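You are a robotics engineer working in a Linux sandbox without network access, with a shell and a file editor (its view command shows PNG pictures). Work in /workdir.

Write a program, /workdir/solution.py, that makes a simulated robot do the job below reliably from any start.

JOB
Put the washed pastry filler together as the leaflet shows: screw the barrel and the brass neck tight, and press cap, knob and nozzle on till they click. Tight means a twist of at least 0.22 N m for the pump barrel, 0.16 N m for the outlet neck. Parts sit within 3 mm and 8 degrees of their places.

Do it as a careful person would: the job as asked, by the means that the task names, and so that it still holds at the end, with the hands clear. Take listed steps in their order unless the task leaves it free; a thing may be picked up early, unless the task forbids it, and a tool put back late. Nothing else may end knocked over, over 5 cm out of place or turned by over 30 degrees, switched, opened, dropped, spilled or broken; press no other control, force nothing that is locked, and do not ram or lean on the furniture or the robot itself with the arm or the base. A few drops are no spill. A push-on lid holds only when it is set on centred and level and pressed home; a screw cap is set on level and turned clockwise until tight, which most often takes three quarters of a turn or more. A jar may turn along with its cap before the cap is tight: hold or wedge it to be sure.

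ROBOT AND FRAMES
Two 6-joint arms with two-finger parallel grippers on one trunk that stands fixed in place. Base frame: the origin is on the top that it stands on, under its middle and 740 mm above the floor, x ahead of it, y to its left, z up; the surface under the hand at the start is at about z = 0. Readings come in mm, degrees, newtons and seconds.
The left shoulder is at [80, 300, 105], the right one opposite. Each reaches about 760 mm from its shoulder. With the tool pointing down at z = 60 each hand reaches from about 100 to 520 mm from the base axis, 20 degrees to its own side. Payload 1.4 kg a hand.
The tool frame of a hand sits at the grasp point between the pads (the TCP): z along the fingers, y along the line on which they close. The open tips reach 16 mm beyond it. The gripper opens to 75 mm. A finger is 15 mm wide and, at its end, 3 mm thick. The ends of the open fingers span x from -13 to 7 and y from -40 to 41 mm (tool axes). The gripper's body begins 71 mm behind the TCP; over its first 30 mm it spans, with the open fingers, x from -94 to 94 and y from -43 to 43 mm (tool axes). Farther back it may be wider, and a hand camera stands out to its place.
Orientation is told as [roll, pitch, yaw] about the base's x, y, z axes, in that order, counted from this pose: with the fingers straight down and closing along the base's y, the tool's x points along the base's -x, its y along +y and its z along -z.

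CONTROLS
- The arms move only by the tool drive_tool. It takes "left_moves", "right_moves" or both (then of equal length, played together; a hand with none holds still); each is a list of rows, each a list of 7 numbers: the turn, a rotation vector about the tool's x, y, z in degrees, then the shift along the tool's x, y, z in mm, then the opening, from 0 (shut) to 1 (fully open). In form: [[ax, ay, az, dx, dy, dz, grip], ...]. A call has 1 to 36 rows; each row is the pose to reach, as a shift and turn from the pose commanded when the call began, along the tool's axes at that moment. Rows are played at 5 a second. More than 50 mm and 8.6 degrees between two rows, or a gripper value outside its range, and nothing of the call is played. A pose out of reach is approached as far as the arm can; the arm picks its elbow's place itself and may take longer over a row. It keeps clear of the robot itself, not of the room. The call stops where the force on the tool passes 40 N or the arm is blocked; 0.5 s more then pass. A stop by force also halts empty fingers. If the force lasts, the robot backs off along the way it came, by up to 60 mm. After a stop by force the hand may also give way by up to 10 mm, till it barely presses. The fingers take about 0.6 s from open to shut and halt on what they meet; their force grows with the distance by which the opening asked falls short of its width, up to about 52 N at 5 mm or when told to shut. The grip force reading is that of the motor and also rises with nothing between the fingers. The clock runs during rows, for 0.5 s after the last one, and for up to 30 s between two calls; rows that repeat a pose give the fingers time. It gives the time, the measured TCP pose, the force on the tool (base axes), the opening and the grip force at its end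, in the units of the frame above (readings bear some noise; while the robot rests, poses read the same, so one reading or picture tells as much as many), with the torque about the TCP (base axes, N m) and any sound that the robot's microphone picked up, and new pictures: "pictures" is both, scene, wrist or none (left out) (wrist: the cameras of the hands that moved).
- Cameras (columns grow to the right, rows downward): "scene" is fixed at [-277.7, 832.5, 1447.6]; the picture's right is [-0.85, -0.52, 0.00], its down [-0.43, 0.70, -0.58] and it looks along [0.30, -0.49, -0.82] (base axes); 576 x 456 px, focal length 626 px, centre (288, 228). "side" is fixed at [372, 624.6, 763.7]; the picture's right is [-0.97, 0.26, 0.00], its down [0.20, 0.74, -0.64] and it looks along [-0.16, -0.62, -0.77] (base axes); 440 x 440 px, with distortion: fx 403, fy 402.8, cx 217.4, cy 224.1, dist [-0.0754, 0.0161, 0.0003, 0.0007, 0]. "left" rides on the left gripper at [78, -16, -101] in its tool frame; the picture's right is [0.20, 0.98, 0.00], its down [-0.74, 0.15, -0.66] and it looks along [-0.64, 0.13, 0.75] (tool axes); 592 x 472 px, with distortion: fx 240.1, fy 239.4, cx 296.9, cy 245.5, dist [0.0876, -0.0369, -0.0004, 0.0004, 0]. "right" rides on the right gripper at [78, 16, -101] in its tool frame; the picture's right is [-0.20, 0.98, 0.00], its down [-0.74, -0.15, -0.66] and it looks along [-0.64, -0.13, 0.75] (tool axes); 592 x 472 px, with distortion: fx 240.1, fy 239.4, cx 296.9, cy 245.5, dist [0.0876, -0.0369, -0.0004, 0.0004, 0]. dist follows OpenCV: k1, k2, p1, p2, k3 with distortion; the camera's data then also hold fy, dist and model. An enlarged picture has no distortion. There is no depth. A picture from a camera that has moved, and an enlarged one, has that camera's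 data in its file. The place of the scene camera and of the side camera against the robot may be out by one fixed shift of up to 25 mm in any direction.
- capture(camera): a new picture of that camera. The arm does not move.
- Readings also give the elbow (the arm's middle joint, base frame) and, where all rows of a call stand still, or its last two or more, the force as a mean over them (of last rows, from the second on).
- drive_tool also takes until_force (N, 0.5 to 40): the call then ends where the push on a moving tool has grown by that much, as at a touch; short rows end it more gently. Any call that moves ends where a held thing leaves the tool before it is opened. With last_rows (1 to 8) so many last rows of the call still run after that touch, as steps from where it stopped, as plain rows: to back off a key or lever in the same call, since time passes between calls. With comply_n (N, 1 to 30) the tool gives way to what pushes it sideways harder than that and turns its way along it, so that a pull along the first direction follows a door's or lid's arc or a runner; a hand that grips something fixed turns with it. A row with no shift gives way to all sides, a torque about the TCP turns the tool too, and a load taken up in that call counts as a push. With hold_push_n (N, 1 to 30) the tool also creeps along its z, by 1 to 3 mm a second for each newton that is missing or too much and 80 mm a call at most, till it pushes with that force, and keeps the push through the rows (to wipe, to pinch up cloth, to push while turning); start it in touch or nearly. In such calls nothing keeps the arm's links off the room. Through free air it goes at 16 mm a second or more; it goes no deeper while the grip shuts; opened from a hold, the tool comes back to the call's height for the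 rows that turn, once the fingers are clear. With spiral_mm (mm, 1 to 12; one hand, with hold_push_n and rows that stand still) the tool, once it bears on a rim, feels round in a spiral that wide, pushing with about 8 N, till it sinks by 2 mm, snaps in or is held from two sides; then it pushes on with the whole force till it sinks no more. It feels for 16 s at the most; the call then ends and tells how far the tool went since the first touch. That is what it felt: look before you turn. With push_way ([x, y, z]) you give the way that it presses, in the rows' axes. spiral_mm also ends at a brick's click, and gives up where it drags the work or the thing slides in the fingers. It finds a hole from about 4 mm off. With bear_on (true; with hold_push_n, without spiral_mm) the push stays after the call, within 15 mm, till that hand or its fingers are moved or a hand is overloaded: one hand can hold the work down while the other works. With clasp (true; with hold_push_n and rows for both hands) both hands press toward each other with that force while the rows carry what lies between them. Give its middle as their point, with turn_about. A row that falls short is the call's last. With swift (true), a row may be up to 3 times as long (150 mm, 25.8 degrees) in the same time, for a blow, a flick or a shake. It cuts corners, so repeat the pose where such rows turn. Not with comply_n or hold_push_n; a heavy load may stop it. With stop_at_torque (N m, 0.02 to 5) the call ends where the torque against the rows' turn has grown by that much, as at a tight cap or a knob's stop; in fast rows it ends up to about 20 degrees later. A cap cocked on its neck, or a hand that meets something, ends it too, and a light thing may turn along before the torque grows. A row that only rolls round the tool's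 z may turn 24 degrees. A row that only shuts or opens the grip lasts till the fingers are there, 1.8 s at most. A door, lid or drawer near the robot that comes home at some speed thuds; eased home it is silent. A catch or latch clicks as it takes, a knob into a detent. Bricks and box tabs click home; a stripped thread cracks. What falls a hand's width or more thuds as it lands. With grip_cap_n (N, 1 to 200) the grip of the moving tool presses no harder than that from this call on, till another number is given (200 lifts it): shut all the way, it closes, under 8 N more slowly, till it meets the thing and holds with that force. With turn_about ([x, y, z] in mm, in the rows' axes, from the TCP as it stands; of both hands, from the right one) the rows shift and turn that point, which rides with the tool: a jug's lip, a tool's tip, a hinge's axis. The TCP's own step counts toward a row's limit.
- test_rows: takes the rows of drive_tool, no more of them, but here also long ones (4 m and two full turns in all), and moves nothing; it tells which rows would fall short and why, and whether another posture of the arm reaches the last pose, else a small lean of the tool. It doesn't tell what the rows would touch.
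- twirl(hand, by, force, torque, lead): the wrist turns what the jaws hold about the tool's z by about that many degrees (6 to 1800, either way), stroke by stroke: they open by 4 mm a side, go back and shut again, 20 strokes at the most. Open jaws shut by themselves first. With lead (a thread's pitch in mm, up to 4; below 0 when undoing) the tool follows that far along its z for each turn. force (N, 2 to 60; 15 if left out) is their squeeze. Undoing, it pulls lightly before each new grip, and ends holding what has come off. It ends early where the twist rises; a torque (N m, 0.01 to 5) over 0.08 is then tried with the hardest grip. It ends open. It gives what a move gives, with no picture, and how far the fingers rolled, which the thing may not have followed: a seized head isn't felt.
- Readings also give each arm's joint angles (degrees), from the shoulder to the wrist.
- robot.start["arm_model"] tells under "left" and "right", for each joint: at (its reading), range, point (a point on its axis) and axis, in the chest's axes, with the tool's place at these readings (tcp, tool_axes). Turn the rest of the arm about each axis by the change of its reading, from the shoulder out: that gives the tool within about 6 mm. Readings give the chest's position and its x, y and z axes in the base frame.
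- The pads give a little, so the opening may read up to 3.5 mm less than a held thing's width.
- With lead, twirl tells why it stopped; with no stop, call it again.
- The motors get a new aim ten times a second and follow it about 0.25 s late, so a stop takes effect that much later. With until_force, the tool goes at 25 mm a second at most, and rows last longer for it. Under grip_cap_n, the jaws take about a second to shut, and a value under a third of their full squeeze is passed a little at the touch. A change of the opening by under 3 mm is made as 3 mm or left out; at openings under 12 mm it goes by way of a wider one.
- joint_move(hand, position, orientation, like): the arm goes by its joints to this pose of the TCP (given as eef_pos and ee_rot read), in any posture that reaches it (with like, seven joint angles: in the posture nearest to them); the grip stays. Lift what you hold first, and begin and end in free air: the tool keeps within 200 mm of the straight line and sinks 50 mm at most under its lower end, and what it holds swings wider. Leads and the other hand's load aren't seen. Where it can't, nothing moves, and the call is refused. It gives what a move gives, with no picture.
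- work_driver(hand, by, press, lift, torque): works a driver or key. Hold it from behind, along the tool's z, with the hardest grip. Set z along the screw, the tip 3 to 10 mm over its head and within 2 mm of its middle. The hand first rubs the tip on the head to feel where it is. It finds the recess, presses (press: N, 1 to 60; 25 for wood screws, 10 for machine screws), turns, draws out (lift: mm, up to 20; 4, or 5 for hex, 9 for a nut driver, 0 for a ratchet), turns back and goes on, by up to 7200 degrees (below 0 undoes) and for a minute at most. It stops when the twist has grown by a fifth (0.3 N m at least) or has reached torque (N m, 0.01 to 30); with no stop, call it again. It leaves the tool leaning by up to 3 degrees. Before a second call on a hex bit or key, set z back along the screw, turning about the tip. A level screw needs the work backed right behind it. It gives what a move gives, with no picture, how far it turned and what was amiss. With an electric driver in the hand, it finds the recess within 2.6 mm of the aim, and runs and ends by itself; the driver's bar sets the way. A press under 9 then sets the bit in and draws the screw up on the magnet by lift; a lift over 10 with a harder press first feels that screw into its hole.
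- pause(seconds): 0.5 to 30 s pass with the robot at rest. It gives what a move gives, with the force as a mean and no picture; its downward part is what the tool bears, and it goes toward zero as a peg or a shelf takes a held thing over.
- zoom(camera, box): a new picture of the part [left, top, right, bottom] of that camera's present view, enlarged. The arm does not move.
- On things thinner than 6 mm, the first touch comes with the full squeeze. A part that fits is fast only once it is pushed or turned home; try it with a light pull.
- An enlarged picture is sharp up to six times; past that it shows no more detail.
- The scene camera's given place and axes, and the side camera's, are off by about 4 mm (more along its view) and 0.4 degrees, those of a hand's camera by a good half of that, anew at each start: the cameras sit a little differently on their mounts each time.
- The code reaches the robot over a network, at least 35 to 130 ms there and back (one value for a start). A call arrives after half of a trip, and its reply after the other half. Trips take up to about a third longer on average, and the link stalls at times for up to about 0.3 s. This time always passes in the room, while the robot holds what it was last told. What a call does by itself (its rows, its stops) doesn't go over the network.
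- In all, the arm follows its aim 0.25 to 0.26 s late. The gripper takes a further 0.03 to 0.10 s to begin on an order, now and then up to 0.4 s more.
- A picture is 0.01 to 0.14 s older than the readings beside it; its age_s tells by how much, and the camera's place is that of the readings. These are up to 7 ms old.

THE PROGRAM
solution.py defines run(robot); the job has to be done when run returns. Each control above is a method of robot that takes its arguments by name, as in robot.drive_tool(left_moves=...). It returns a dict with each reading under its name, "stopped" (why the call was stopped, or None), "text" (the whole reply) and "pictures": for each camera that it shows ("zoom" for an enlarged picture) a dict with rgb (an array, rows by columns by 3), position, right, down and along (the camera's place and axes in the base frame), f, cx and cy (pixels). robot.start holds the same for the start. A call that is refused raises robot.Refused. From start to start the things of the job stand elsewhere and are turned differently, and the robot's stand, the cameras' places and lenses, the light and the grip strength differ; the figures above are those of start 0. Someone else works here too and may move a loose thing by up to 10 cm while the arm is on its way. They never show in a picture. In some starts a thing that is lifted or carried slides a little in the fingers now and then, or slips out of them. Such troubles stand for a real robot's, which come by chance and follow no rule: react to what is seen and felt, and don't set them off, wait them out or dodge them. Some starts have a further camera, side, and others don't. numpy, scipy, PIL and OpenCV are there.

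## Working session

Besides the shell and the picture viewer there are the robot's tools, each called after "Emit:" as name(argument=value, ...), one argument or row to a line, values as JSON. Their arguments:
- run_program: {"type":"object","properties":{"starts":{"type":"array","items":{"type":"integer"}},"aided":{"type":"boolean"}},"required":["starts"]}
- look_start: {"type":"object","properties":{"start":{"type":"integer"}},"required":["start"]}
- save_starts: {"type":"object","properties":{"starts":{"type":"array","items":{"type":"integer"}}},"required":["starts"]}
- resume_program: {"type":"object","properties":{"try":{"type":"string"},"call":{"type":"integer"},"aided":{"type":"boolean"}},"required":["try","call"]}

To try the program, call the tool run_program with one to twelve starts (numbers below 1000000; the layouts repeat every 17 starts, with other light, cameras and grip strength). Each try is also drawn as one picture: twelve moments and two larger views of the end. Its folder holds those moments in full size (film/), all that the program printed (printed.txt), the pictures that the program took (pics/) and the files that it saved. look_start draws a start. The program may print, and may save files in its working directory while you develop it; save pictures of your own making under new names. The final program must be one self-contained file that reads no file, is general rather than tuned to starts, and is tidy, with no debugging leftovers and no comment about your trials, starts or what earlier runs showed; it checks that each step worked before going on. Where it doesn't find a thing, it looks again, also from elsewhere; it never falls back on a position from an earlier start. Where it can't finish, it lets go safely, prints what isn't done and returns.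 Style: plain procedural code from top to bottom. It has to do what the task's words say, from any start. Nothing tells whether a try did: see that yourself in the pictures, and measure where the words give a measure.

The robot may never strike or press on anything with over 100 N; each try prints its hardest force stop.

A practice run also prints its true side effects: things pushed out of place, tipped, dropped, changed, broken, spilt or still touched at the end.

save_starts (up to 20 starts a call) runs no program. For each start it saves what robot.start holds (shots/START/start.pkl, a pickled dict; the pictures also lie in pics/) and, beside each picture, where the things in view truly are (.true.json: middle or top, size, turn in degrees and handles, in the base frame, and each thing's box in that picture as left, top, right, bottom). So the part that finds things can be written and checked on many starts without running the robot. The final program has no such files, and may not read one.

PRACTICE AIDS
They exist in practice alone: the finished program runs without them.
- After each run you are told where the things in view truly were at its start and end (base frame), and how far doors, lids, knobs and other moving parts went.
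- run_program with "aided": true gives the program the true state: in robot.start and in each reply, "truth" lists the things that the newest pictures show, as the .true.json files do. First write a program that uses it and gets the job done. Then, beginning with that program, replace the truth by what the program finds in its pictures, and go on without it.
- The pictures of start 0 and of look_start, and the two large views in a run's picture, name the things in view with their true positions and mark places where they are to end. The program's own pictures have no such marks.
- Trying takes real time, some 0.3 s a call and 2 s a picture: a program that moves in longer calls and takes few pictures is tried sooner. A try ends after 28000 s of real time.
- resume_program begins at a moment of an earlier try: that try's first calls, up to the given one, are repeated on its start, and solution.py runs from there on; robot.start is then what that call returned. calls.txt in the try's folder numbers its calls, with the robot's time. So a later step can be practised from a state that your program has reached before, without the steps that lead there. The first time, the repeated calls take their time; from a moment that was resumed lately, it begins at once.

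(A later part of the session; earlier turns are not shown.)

Emit:
run_program(
  starts=[1],
)

```text
start 1: the program ran to its end; ended at 0 s after 5 calls; force stops 0; side effects: none; picture: runs/002_start1/film.png
truly, at the start (base frame, mm): valve ball middle [268.0, 396.0, 27.0], turned -83.0 degrees; valve ball middle [262.0, 446.0, 27.0], turned -83.0 degrees; valve cage middle [314.0, 524.0, 35.0], turned -98.0 degrees; hopper middle [417.0, 450.0, 56.0], turned -83.0 degrees; hopper cover middle [419.0, 563.0, 27.0], turned 132.0 degrees; gasket middle [326.0, 413.0, 23.0], turned -83.0 degrees; piston middle [387.0, -120.0, 70.0], turned -32.0 degrees; drip collar middle [224.0, -101.0, 19.0], turned -13.0 degrees; pump barrel middle [379.0, 74.0, 20.0], turned 90.0 degrees; barrel cap middle [187.0, -180.0, 8.0], turned 83.0 degrees; plunger knob middle [224.0, -25.0, 25.0], turned -18.0 degrees; outlet neck middle [326.0, 47.0, 27.0], turned -4.0 degrees; nozzle middle [375.0, -67.0, 21.0], turned -21.0 degrees; hopper board middle [344.0, 476.0, 12.0], turned -83.0 degrees; pump board middle [340.0, -55.0, 11.0], turned -90.0 degrees; pastry filler base middle [345.0, 215.0, 25.0], turned -90.0 degrees
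truly, at the end (base frame, mm): valve ball middle [268.0, 396.0, 27.0], turned -83.0 degrees; valve ball middle [262.0, 446.0, 27.0], turned -83.0 degrees; valve cage middle [314.0, 524.0, 35.0], turned -98.0 degrees; hopper middle [417.0, 450.0, 56.0], turned -83.0 degrees; hopper cover middle [419.0, 563.0, 27.0], turned 132.0 degrees; gasket middle [326.0, 413.0, 23.0], turned -83.0 degrees; piston middle [387.0, -120.0, 70.0], turned -32.0 degrees; drip collar middle [224.0, -101.0, 19.0], turned -13.0 degrees; pump barrel middle [379.0, 74.0, 20.0], turned 90.0 degrees; barrel cap middle [187.0, -180.0, 8.0], turned 83.0 degrees; plunger knob middle [224.0, -25.0, 25.0], turned -18.0 degrees; outlet neck middle [326.0, 47.0, 27.0], turned -4.0 degrees; nozzle middle [375.0, -67.0, 21.0], turned -21.0 degrees; hopper board middle [344.0, 476.0, 12.0], turned -83.0 degrees; pump board middle [340.0, -55.0, 11.0], turned -90.0 degrees; pastry filler base middle [345.0, 215.0, 25.0], turned -90.0 degrees
(456, 576, 3) {'position': array([-326.9, -439.7,  633.9]), 'right': array([ 0.6557, -0.755 ,  0.    ]), 'down': array([-0.4006, -0.3479, -0.8476]), 'along': array([ 0.64  ,  0.5558, -0.5306]), 'f': 2637.5, 'cx': 328.5, 'cy': 800.5, 'age_s': 0.021}
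(456, 576, 3) {'position': array([-326.9, -439.7,  633.9]), 'right': array([ 0.6557, -0.755 ,  0.    ]), 'down': array([-0.4006, -0.3479, -0.8476]), 'along': array([ 0.64  ,  0.5558, -0.5306]), 'f': 2637.5, 'cx': -152.8, 'cy': 749.9, 'age_s': 0.024}
(456, 576, 3) {'position': array([-326.9, -439.7,  633.9]), 'right': array([ 0.6557, -0.755 ,  0.    ]), 'down': array([-0.4006, -0.3479, -0.8476]), 'along': array([ 0.64  ,  0.5558, -0.5306]), 'f': 2637.5, 'cx': 328.5, 'cy': 445.9, 'age_s': 0.028}
(456, 576, 3) {'position': array([-326.9, -439.7,  633.9]), 'right': array([ 0.6557, -0.755 ,  0.    ]), 'down': array([-0.4006, -0.3479, -0.8476]), 'along': array([ 0.64  ,  0.5558, -0.5306]), 'f': 2373.8, 'cx': -63.1, 'cy': 310.1, 'age_s': 0.021}
(456, 576, 3) {'position': array([-326.9, -439.7,  633.9]), 'right': array([ 0.6557, -0.755 ,  0.    ]), 'down': array([-0.4006, -0.3479, -0.8476]), 'along': array([ 0.64  ,  0.5558, -0.5306]), 'f': 2306.5, 'cx': 434.2, 'cy': 130.5, 'age_s': 0.038}
4.43 times; it has an f, cx and cy of its own
['Refused', 'start']
```

```bash
cd /workdir; ls -R runs | head -40; python3 -c "
from PIL import Image
import glob
fs=sorted(glob.glob('runs/002_start1/pics/*zoom*.png'))
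W=Image.new('RGB',(576*3,456*2))
for i,f in enumerate(fs): W.paste(Image.open(f),((i%3)*576,(i//3)*456))
W.save('/tmp/a.png')"
```

```text
runs:
002_start1

runs/002_start1:
calls.txt
film
film.png
pics
printed.txt
solution.py

runs/002_start1/film:
00_0s.png
01_0s.png
02_0s.png
03_0s.png
04_0s.png
05_0s.png
06_0s.png
07_0s.png
08_0s.png
09_0s.png
10_0s.png
11_0s.png

runs/002_start1/pics:
000_left.json
000_left.png
000_right.json
000_right.png
000_scene.json
000_scene.png
000_side.json
000_side.png
001_zoom.json
001_zoom.png
002_zoom.json
002_zoom.png
003_zoom.json
003_zoom.png
```

View /tmp/a.png

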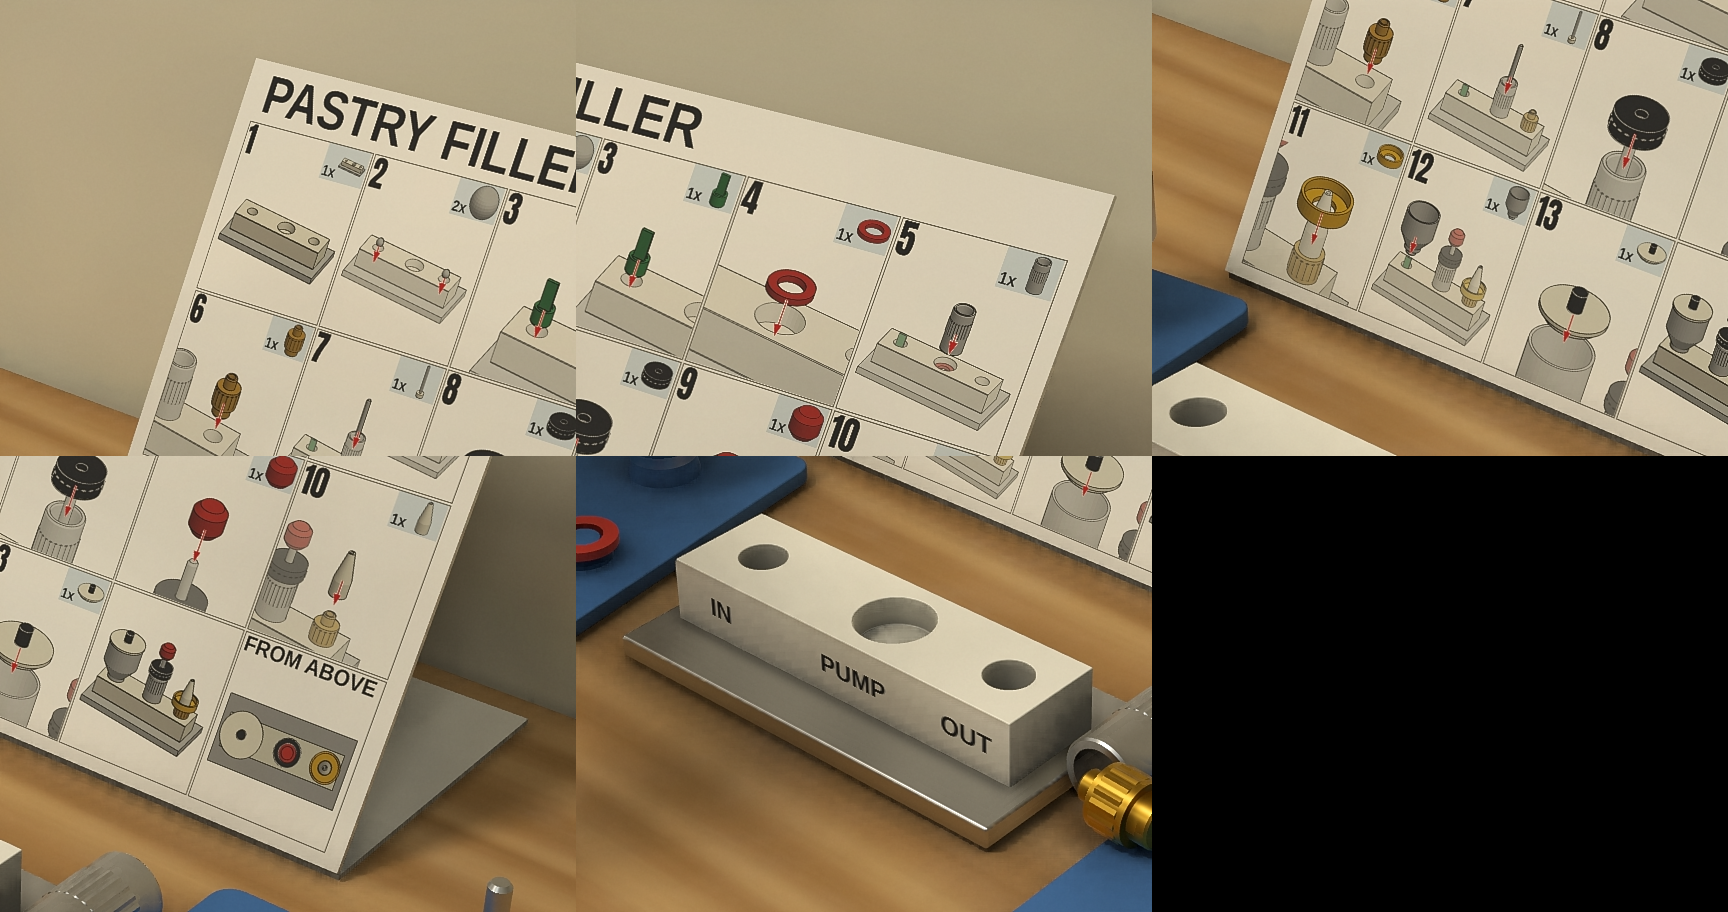

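```bash
cd /workdir; cat > solution.py <<'EOF'
import numpy as np
def run(robot):
    P=robot.start['pictures']
    T=robot.start['truth']
    print(T if not isinstance(T,dict) else T.keys())
    things=T['things'] if isinstance(T,dict) else T
    for cam in ['scene']:
        p=P[cam]
        for t in things:
            if 'board' in t['name'] or 'leaf' in t['name'] or 'base' in t['name']: continue
            d=np.array(t['centre'])-p['position']
            z=d@p['along']
            u=p['cx']+p['f']*(d@p['right'])/z; v=p['cy']+p['f']*(d@p['down'])/z
            try:
                r=robot.zoom(camera=cam,box=[int(u-48),int(v-38),int(u+48),int(v+38)])
                print(t['name'])
            except robot.Refused as e: print(e)
    for b in [[230,90,326,166],[280,90,376,166],[330,100,426,176],[230,130,326,206],[280,140,376,216],[320,160,416,236]]:
        robot.zoom(camera='scene',box=b)
EOF
```

```text
(no output)
```

Emit:
run_program(
  starts=[1],
  aided=true,
)

```text
start 1: the program ran to its end; ended at 1 s after 19 calls; force stops 0; side effects: none; picture: runs/003_start1/film.png
truly, at the start (base frame, mm): valve ball middle [268.0, 396.0, 27.0], turned -83.0 degrees; valve ball middle [262.0, 446.0, 27.0], turned -83.0 degrees; valve cage middle [314.0, 524.0, 35.0], turned -98.0 degrees; hopper middle [417.0, 450.0, 56.0], turned -83.0 degrees; hopper cover middle [419.0, 563.0, 27.0], turned 132.0 degrees; gasket middle [326.0, 413.0, 23.0], turned -83.0 degrees; piston middle [387.0, -120.0, 70.0], turned -32.0 degrees; drip collar middle [224.0, -101.0, 19.0], turned -13.0 degrees; pump barrel middle [379.0, 74.0, 20.0], turned 90.0 degrees; barrel cap middle [187.0, -180.0, 8.0], turned 83.0 degrees; plunger knob middle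 [224.0, -25.0, 25.0], turned -18.0 degrees; outlet neck middle [326.0, 47.0, 27.0], turned -4.0 degrees; nozzle middle [375.0, -67.0, 21.0], turned -21.0 degrees; hopper board middle [344.0, 476.0, 12.0], turned -83.0 degrees; pump board middle [340.0, -55.0, 11.0], turned -90.0 degrees; pastry filler base middle [345.0, 215.0, 25.0], turned -90.0 degrees
truly, at the end (base frame, mm): valve ball middle [268.0, 396.0, 27.0], turned -83.0 degrees; valve ball middle [262.0, 446.0, 27.0], turned -83.0 degrees; valve cage middle [314.0, 524.0, 35.0], turned -98.0 degrees; hopper middle [417.0, 450.0, 56.0], turned -83.0 degrees; hopper cover middle [419.0, 563.0, 27.0], turned 132.0 degrees; gasket middle [326.0, 413.0, 23.0], turned -83.0 degrees; piston middle [387.0, -120.0, 70.0], turned -32.0 degrees; drip collar middle [224.0, -101.0, 19.0], turned -13.0 degrees; pump barrel middle [379.0, 74.0, 20.0], turned 90.0 degrees; barrel cap middle [187.0, -180.0, 8.0], turned 83.0 degrees; plunger knob middle [224.0, -25.0, 25.0], turned -18.0 degrees; outlet neck middle [326.0, 47.0, 27.0], turned -4.0 degrees; nozzle middle [375.0, -67.0, 21.0], turned -21.0 degrees; hopper board middle [344.0, 476.0, 12.0], turned -83.0 degrees; pump board middle [340.0, -55.0, 11.0], turned -90.0 degrees; pastry filler base middle [345.0, 215.0, 25.0], turned -90.0 degrees
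[{'name': 'valve ball', 'centre': [268.0, 396.0, 27.0], 'size': [16.0, 16.0, 16.0], 'yaw': -83.0, 'tilt': 0, 'foot_top_z': [19.0, 35.0]}, {'name': 'valve ball', 'centre': [262.0, 446.0, 27.0], 'size': [16.0, 16.0, 16.0], 'yaw': -83.0, 'tilt': 0, 'foot_top_z': [19.0, 35.0]}, {'name': 'valve cage', 'centre': [314.0, 524.0, 35.0], 'size': [24.0, 24.0, 46.0], 'yaw': -98.0, 'tilt': 0, 'foot_top_z': [12.0, 58.0]}, {'name': 'hopper', 'centre': [417.0, 450.0, 56.0], 'size': [76.0, 76.0, 88.0], 'yaw': -83.0, 'tilt': 0, 'foot_top_z': [12.0, 100.0]}, {'name': 'hopper cover', 'centre': [419.0, 563.0, 27.0], 'size': [80.0, 80.0, 30.0], 'yaw': 132.0, 'tilt': 0, 'foot_top_z': [12.0, 42.0]}, {'name': 'gasket', 'centre': [326.0, 413.0, 23.0], 'size': [39.0, 39.0, 5.0], 'yaw': -83.0, 'tilt': 0, 'foot_top_z': [20.0, 25.0]}, {'name': 'piston', 'centre': [387.0, -120.0, 70.0], 'size': [29.0, 29.0, 115.0], 'yaw': -32.0, 'tilt': 0, 'foot_top_z': [12.0, 127.0]}, {'name': 'drip collar', 'centre': [224.0, -101.0, 19.0], 'size': [54.0, 54.0, 13.0], 'yaw': -13.0, 'tilt': 0, 'foot_top_z': [12.0, 25.0]}, {'name': 'pump barrel', 'centre': [379.0, 74.0, 20.0], 'size': [40.0, 40.0, 75.0], 'yaw': 90.0, 'tilt': 90, 'foot_top_z': [-6.0, 45.0]}, {'name': 'barrel cap', 'centre': [187.0, -180.0, 8.0], 'size': [49.0, 49.0, 16.0], 'yaw': 83.0, 'tilt': 0, 'foot_top_z': [0.0, 16.0]}, {'name': 'plunger knob', 'centre': [224.0, -25.0, 25.0], 'size': [32.0, 32.0, 25.0], 'yaw': -18.0, 'tilt': 0, 'foot_top_z': [12.0, 37.0]}, {'name': 'outlet neck', 'centre': [326.0, 47.0, 27.0], 'size': [32.0, 32.0, 45.0], 'yaw': -4.0, 'tilt': 90, 'foot_top_z': [6.0, 48.0]}, {'name': 'nozzle', 'centre': [375.0, -67.0, 21.0], 'size': [23.0, 23.0, 55.0], 'yaw': -21.0, 'tilt': 101, 'foot_top_z': [1.0, 41.0]}, {'name': 'hopper board', 'centre':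 [344.0, 476.0, 12.0], 'size': [200.0, 250.0, 23.0], 'yaw': -83.0, 'tilt': 0, 'foot_top_z': [0.0, 23.0]}, {'name': 'pump board', 'centre': [340.0, -55.0, 11.0], 'size': [210.0, 240.0, 21.0], 'yaw': -90.0, 'tilt': 0, 'foot_top_z': [0.0, 21.0]}, {'name': 'pastry filler base', 'centre': [345.0, 215.0, 25.0], 'size': [244.0, 120.0, 50.0], 'yaw': -90.0, 'tilt': 0, 'foot_top_z': [0.0, 50.0]}]
valve ball
valve ball
valve cage
hopper
hopper cover
gasket
piston
drip collar
pump barrel
barrel cap
plunger knob
outlet neck
nozzle
```

View /workdir/runs/002_start1/film.png

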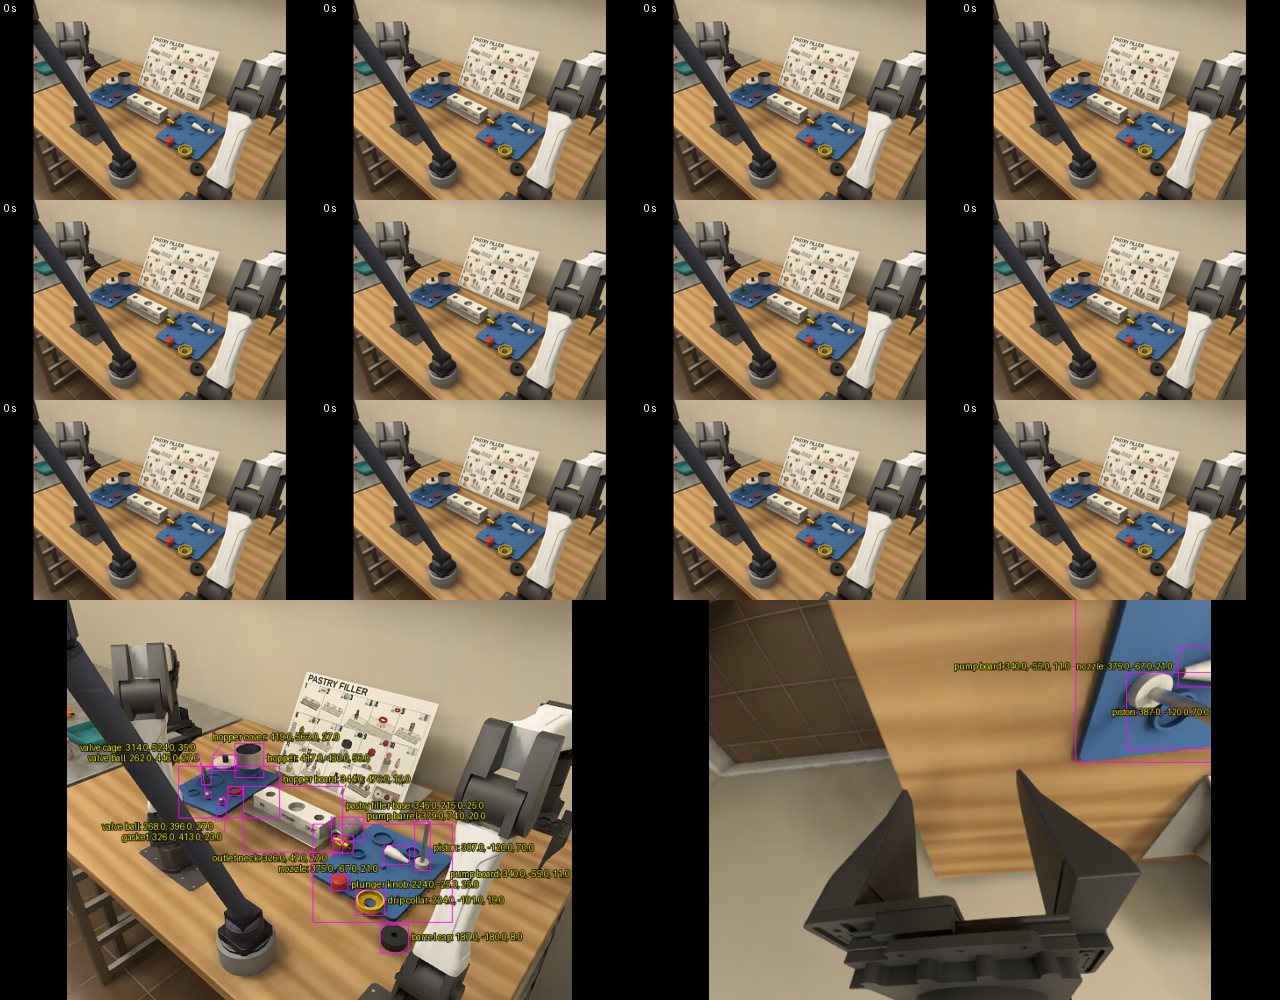

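```bash
cd /workdir; mkdir -p dev; cat > dev/mont.py <<'EOF'
import sys,glob
from PIL import Image, ImageDraw
def mont(fs,out,cols=3,scale=1.0,label=True):
    ims=[Image.open(f).convert('RGB') if isinstance(f,str) else (f if isinstance(f,Image.Image) else Image.fromarray(f)) for f in fs]
    w=int(max(i.width for i in ims)*scale); h=int(max(i.height for i in ims)*scale)
    rows=(len(ims)+cols-1)//cols
    W=Image.new('RGB',(w*cols,h*rows))
    for k,i in enumerate(ims):
        if scale!=1: i=i.resize((int(i.width*scale),int(i.height*scale)),Image.LANCZOS)
        if label and isinstance(fs[k],str): ImageDraw.Draw(i).text((2,2),fs[k].split('/')[-1],fill=(255,255,0))
        W.paste(i,((k%cols)*w,(k//cols)*h))
    W.save(out)
if __name__=='__main__':
    mont(sys.argv[4:],sys.argv[1],int(sys.argv[2]),float(sys.argv[3]))
EOF
fs=$(ls runs/003_start1/pics/*zoom.png); python3 dev/mont.py /tmp/a.png 4 0.8 $(echo "$fs" | head -13); python3 dev/mont.py /tmp/b.png 3 1 $(echo "$fs" | tail -6)
```

```text
(no output)
```

View /tmp/a.png

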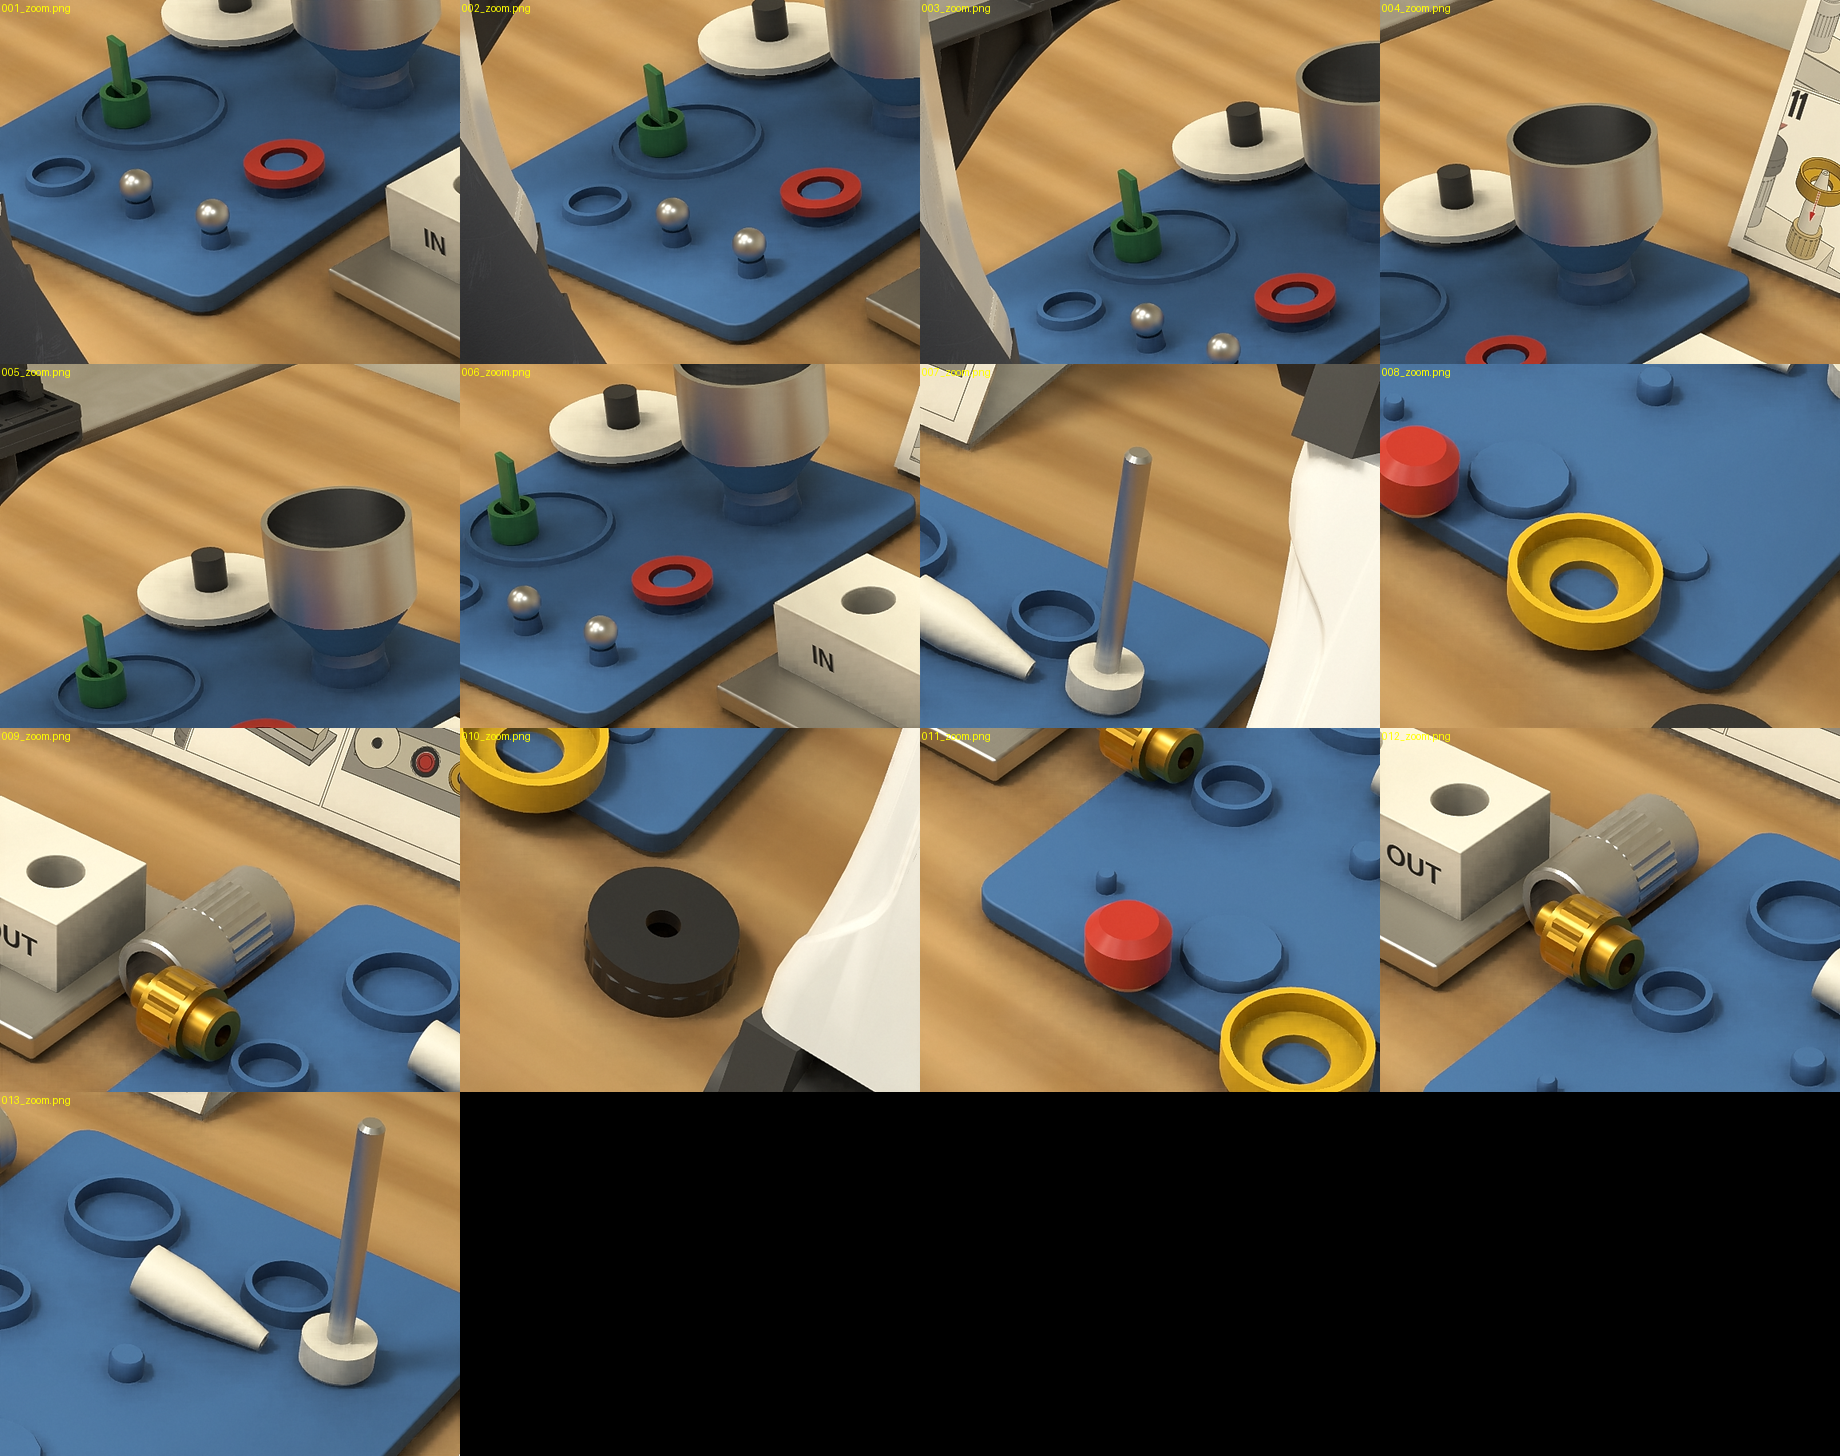

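View /tmp/b.png

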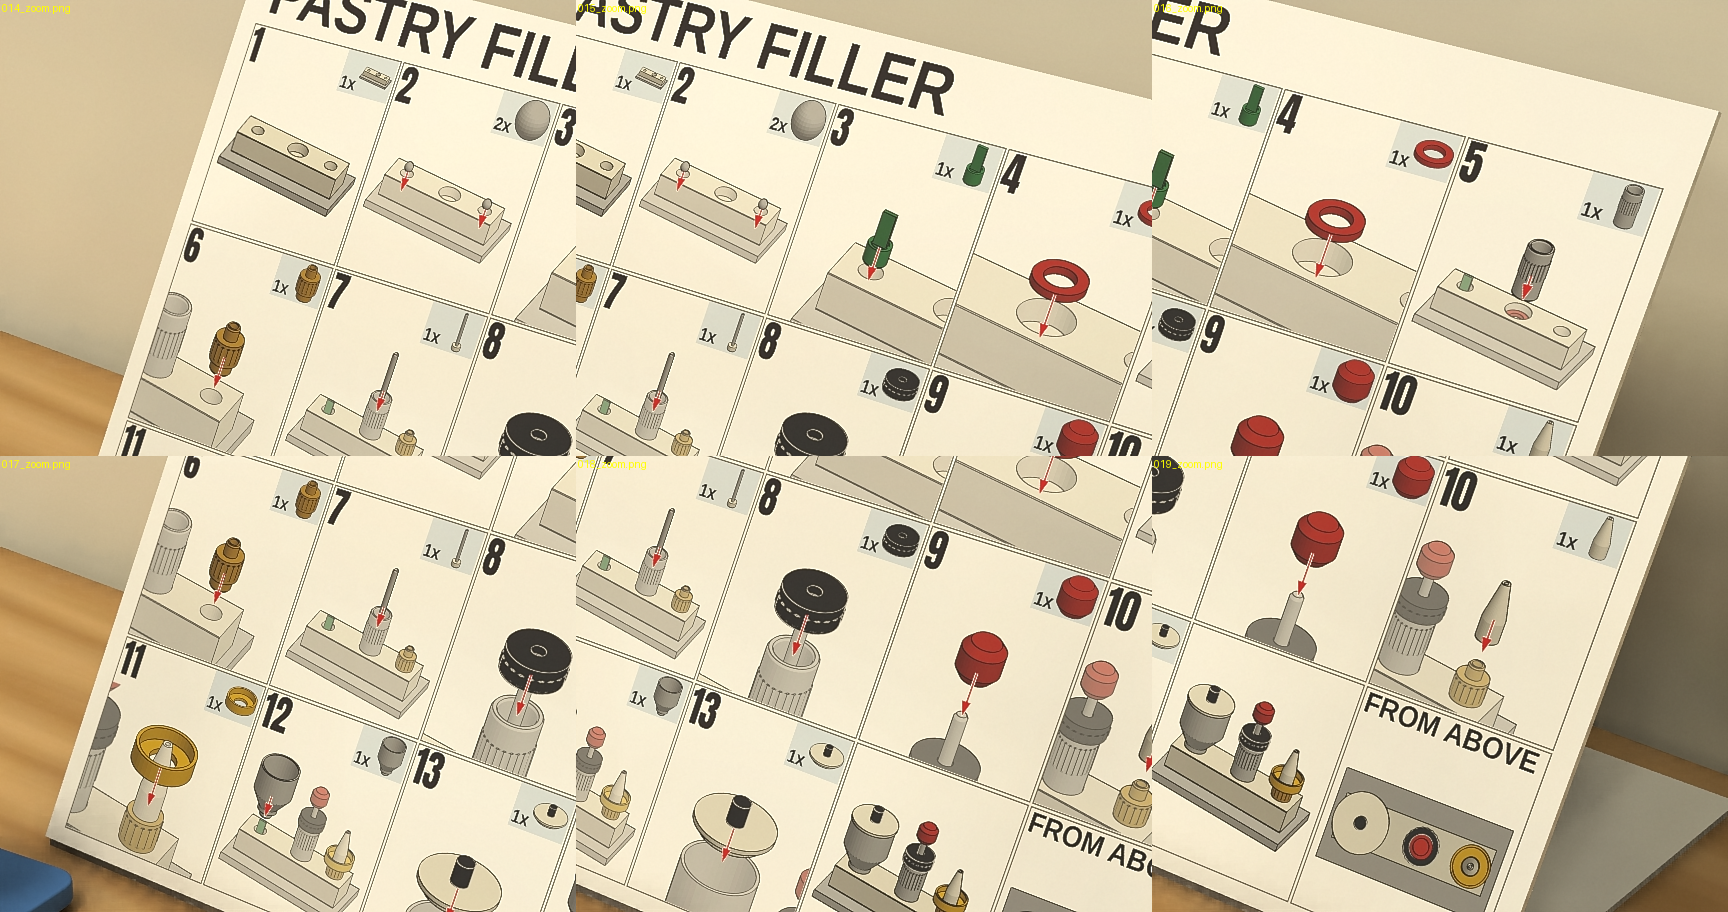

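```bash
cd /workdir
cat > solution.py <<'EOF'
import numpy as np, os, time, pickle
from scipy.spatial.transform import Rotation as Rot
R0=np.diag([-1.,1,-1])
def pose(r,h):
    return np.array(r[h+'_eef_pos']), Rot.from_euler('xyz',r[h+'_ee_rot'],degrees=True).as_matrix()@R0
def run(robot):
    print(os.getcwd(), os.cpu_count(), os.path.exists('/workdir/dev/mont.py'))
    r=robot.start
    h='left'
    def step(d,n=1,hold=0,**k):
        nonlocal r
        t=time.time()
        p0,Rm=pose(r,h)
        dl=R0.T@np.array(d,float)
        rows=[[0,0,0,*(dl*(i+1)/n),1] for i in range(n)]
        rows+= [rows[-1]]*hold
        r=robot.drive_tool(left_moves=rows,**k)
        p,_=pose(r,h)
        print(d,'->',np.round(p-p0,1),p,r['left_ee_rot'],r['left_force'],r['left_joint angles'],r['time_s'],round(time.time()-t,2))
    step([0,0,0]); print(r['text']); print(r.keys())
    step([0,0,50],2)
    step([0,0,0]); step([0,0,0],1,5)
    for ax in range(3):
        for s in (1,-1):
            for i in range(7):
                d=[0,0,0]; d[ax]=s*1.5
                step(d)
    print(robot.test_rows(left_moves=[[0,0,0,-300,0,0,1]])['text'])
    print(robot.test_rows(left_moves=[[0,0,0,-300,0,0,1]]))
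    t=time.time(); robot.capture(camera='left'); print(time.time()-t)
    t=time.time(); robot.zoom(camera='left',box=[200,100,400,260]); print(time.time()-t)
    t=time.time(); z=robot.zoom(camera='left',box=[0,0,592,472]); print(time.time()-t, {k:v for k,v in z['pictures']['zoom'].items() if k!='rgb'}, z.keys())
    t=time.time(); z=robot.zoom(camera='left',box=[100,100,500,200]); print(time.time()-t, {k:v for k,v in z['pictures']['zoom'].items() if k!='rgb'},z['pictures']['zoom']['rgb'].shape)
EOF
```

```text
(no output)
```

Emit:
run_program(
  starts=[0],
)

```text
start 0: the program ran to its end; ended at 37 s after 52 calls; force stops 0; side effects: none; picture: runs/004_start0/film.png
truly, at the start (base frame, mm): valve ball middle [255.0, 234.0, 27.0], turned -92.0 degrees; valve ball middle [257.0, 284.0, 27.0], turned -92.0 degrees; valve cage middle [185.0, 364.0, 23.0], turned -89.0 degrees; hopper middle [394.0, 216.0, 56.0], turned -1.0 degrees; hopper cover middle [406.0, 347.0, 27.0], turned -149.0 degrees; gasket middle [316.0, 242.0, 23.0], turned -92.0 degrees; piston middle [379.0, -319.0, 70.0], turned 170.0 degrees; drip collar middle [173.0, -266.0, 7.0], turned -135.0 degrees; pump barrel middle [479.0, -165.0, 20.0], turned 5.0 degrees; barrel cap middle [255.0, -250.0, 20.0], turned 90.0 degrees; plunger knob middle [358.0, -120.0, 17.0], turned 75.0 degrees; outlet neck middle [226.0, -130.0, 16.0], turned 156.0 degrees; nozzle middle [303.0, -182.0, 21.0], turned 136.0 degrees; hopper board middle [343.0, 301.0, 12.0], turned -92.0 degrees; pump board middle [340.0, -255.0, 11.0], turned -90.0 degrees; pastry filler base middle [345.0, 15.0, 25.0], turned -90.0 degrees
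truly, at the end (base frame, mm): valve ball middle [255.0, 234.0, 27.0], turned -92.0 degrees; valve ball middle [257.0, 284.0, 27.0], turned -92.0 degrees; valve cage middle [185.0, 364.0, 23.0], turned -89.0 degrees; hopper middle [394.0, 216.0, 56.0], turned -1.0 degrees; hopper cover middle [406.0, 347.0, 27.0], turned -149.0 degrees; gasket middle [316.0, 242.0, 23.0], turned -92.0 degrees; piston middle [379.0, -319.0, 70.0], turned 170.0 degrees; drip collar middle [173.0, -266.0, 7.0], turned -135.0 degrees; pump barrel middle [479.0, -165.0, 20.0], turned 5.0 degrees; barrel cap middle [255.0, -250.0, 20.0], turned 90.0 degrees; plunger knob middle [358.0, -120.0, 17.0], turned 75.0 degrees; outlet neck middle [226.0, -130.0, 16.0], turned 156.0 degrees; nozzle middle [303.0, -182.0, 21.0], turned 136.0 degrees; pump board middle [340.0, -255.0, 11.0], turned -90.0 degrees; hopper board middle [343.0, 301.0, 12.0], turned -92.0 degrees; pastry filler base middle [345.0, 15.0, 25.0], turned -90.0 degrees
0.1] [5.8, 0.3, 0.8] [0.1, 25.2, 0.0, 66.1, 87.6, 89.6, 0.2] 29.9 0.47
[0, 0, 1.5] -> [-0.1  0.2  0.9] [399.  298.2 158. ] [-0.4, -1.1, 0.1] [2.0, 0.9, -0.8] [0.1, 25.1, 0.0, 66.1, 87.7, 89.6, 0.2] 30.7 0.54
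[0, 0, 1.5] -> [0.3 0.  0.6] [399.3 298.2 158.6] [-0.4, -1.3, 0.1] [3.3, 0.8, 0.0] [0.1, 25.0, 0.0, 66.0, 87.7, 89.6, 0.2] 31.6 0.57
[0, 0, -1.5] -> [-1.6  0.   0.6] [397.7 298.2 159.2] [-0.4, -1.3, 0.2] [6.3, 1.0, 1.2] [0.1, 24.6, 0.0, 66.4, 87.6, 89.6, 0.2] 32.4 0.49
[0, 0, -1.5] -> [-0.8  0.  -1.1] [396.9 298.2 158.1] [-0.4, -1.1, 0.1] [6.6, -0.1, 2.7] [0.1, 24.6, 0.0, 66.7, 87.5, 89.6, 0.2] 33.2 0.95
[0, 0, -1.5] -> [ 0.3 -0.3  0.2] [397.2 297.9 158.3] [-0.4, -1.1, 0.1] [-3.7, 0.6, -2.2] [0.1, 24.7, 0.0, 66.6, 87.6, 89.6, 0.2] 33.9 0.45
[0, 0, -1.5] -> [-0.4  0.6 -0.7] [396.8 298.5 157.6] [-0.4, -1.0, 0.2] [3.6, 0.3, 1.9] [0.1, 24.7, 0.0, 66.8, 87.5, 89.6, 0.2] 34.7 0.45
[0, 0, -1.5] -> [-0.2 -0.1 -1.6] [396.6 298.4 156. ] [-0.4, -0.9, 0.2] [2.3, -0.4, 2.4] [0.0, 24.7, 0.0, 67.2, 87.3, 89.6, 0.2] 35.5 0.45
[0, 0, -1.5] -> [ 0.3  0.  -1.5] [396.9 298.4 154.5] [-0.4, -0.8, 0.2] [2.5, 0.3, 1.3] [0.0, 24.7, 0.0, 67.5, 87.0, 89.6, 0.2] 36.2 0.45
[0, 0, -1.5] -> [-1.  -0.5 -3.1] [395.9 297.9 151.4] [-0.4, -0.5, 0.1] [5.1, 0.1, 2.9] [0.1, 24.6, 0.0, 68.3, 86.5, 89.6, 0.2] 37.0 0.5
left hand would fall short: row 1 (row 1: joint 4 at its end (1 is at the shoulder); short by 281.0 mm and 0.0 degrees; no clear posture reaches the last pose from here)
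{'stopped': None, 'text': 'left hand would fall short: row 1 (row 1: joint 4 at its end (1 is at the shoulder); short by 281.0 mm and 0.0 degrees; no clear posture reaches the last pose from here)', 'left hand would fall short': 'row 1 (row 1: joint 4 at its end (1 is at the shoulder); short by 281.0 mm and 0.0 degrees; no clear posture reaches the last pose from here)', 'pictures': {}}
1.0384125709533691
0.6342153549194336
0.6315724849700928 {'position': array([317. , 281.3, 250.7]), 'right': array([-0.2054,  0.9786, -0.0112]), 'down': array([0.7319, 0.1612, 0.6621]), 'along': array([ 0.6498,  0.1278, -0.7493]), 'f': 228.8, 'cx': 300.0, 'cy': 252.4, 'age_s': 0.027} dict_keys(['stopped', 'text', '0.95 times; it has an f, cx and cy of its own', 'pictures'])
0.6840305328369141 {'position': array([317. , 281.3, 250.7]), 'right': array([-0.2054,  0.9786, -0.0112]), 'down': array([0.7318, 0.1612, 0.6622]), 'along': array([ 0.6498,  0.1278, -0.7492]), 'f': 370.4, 'cx': 291.8, 'cy': 381.2, 'age_s': 0.04} (476, 592, 3)
```

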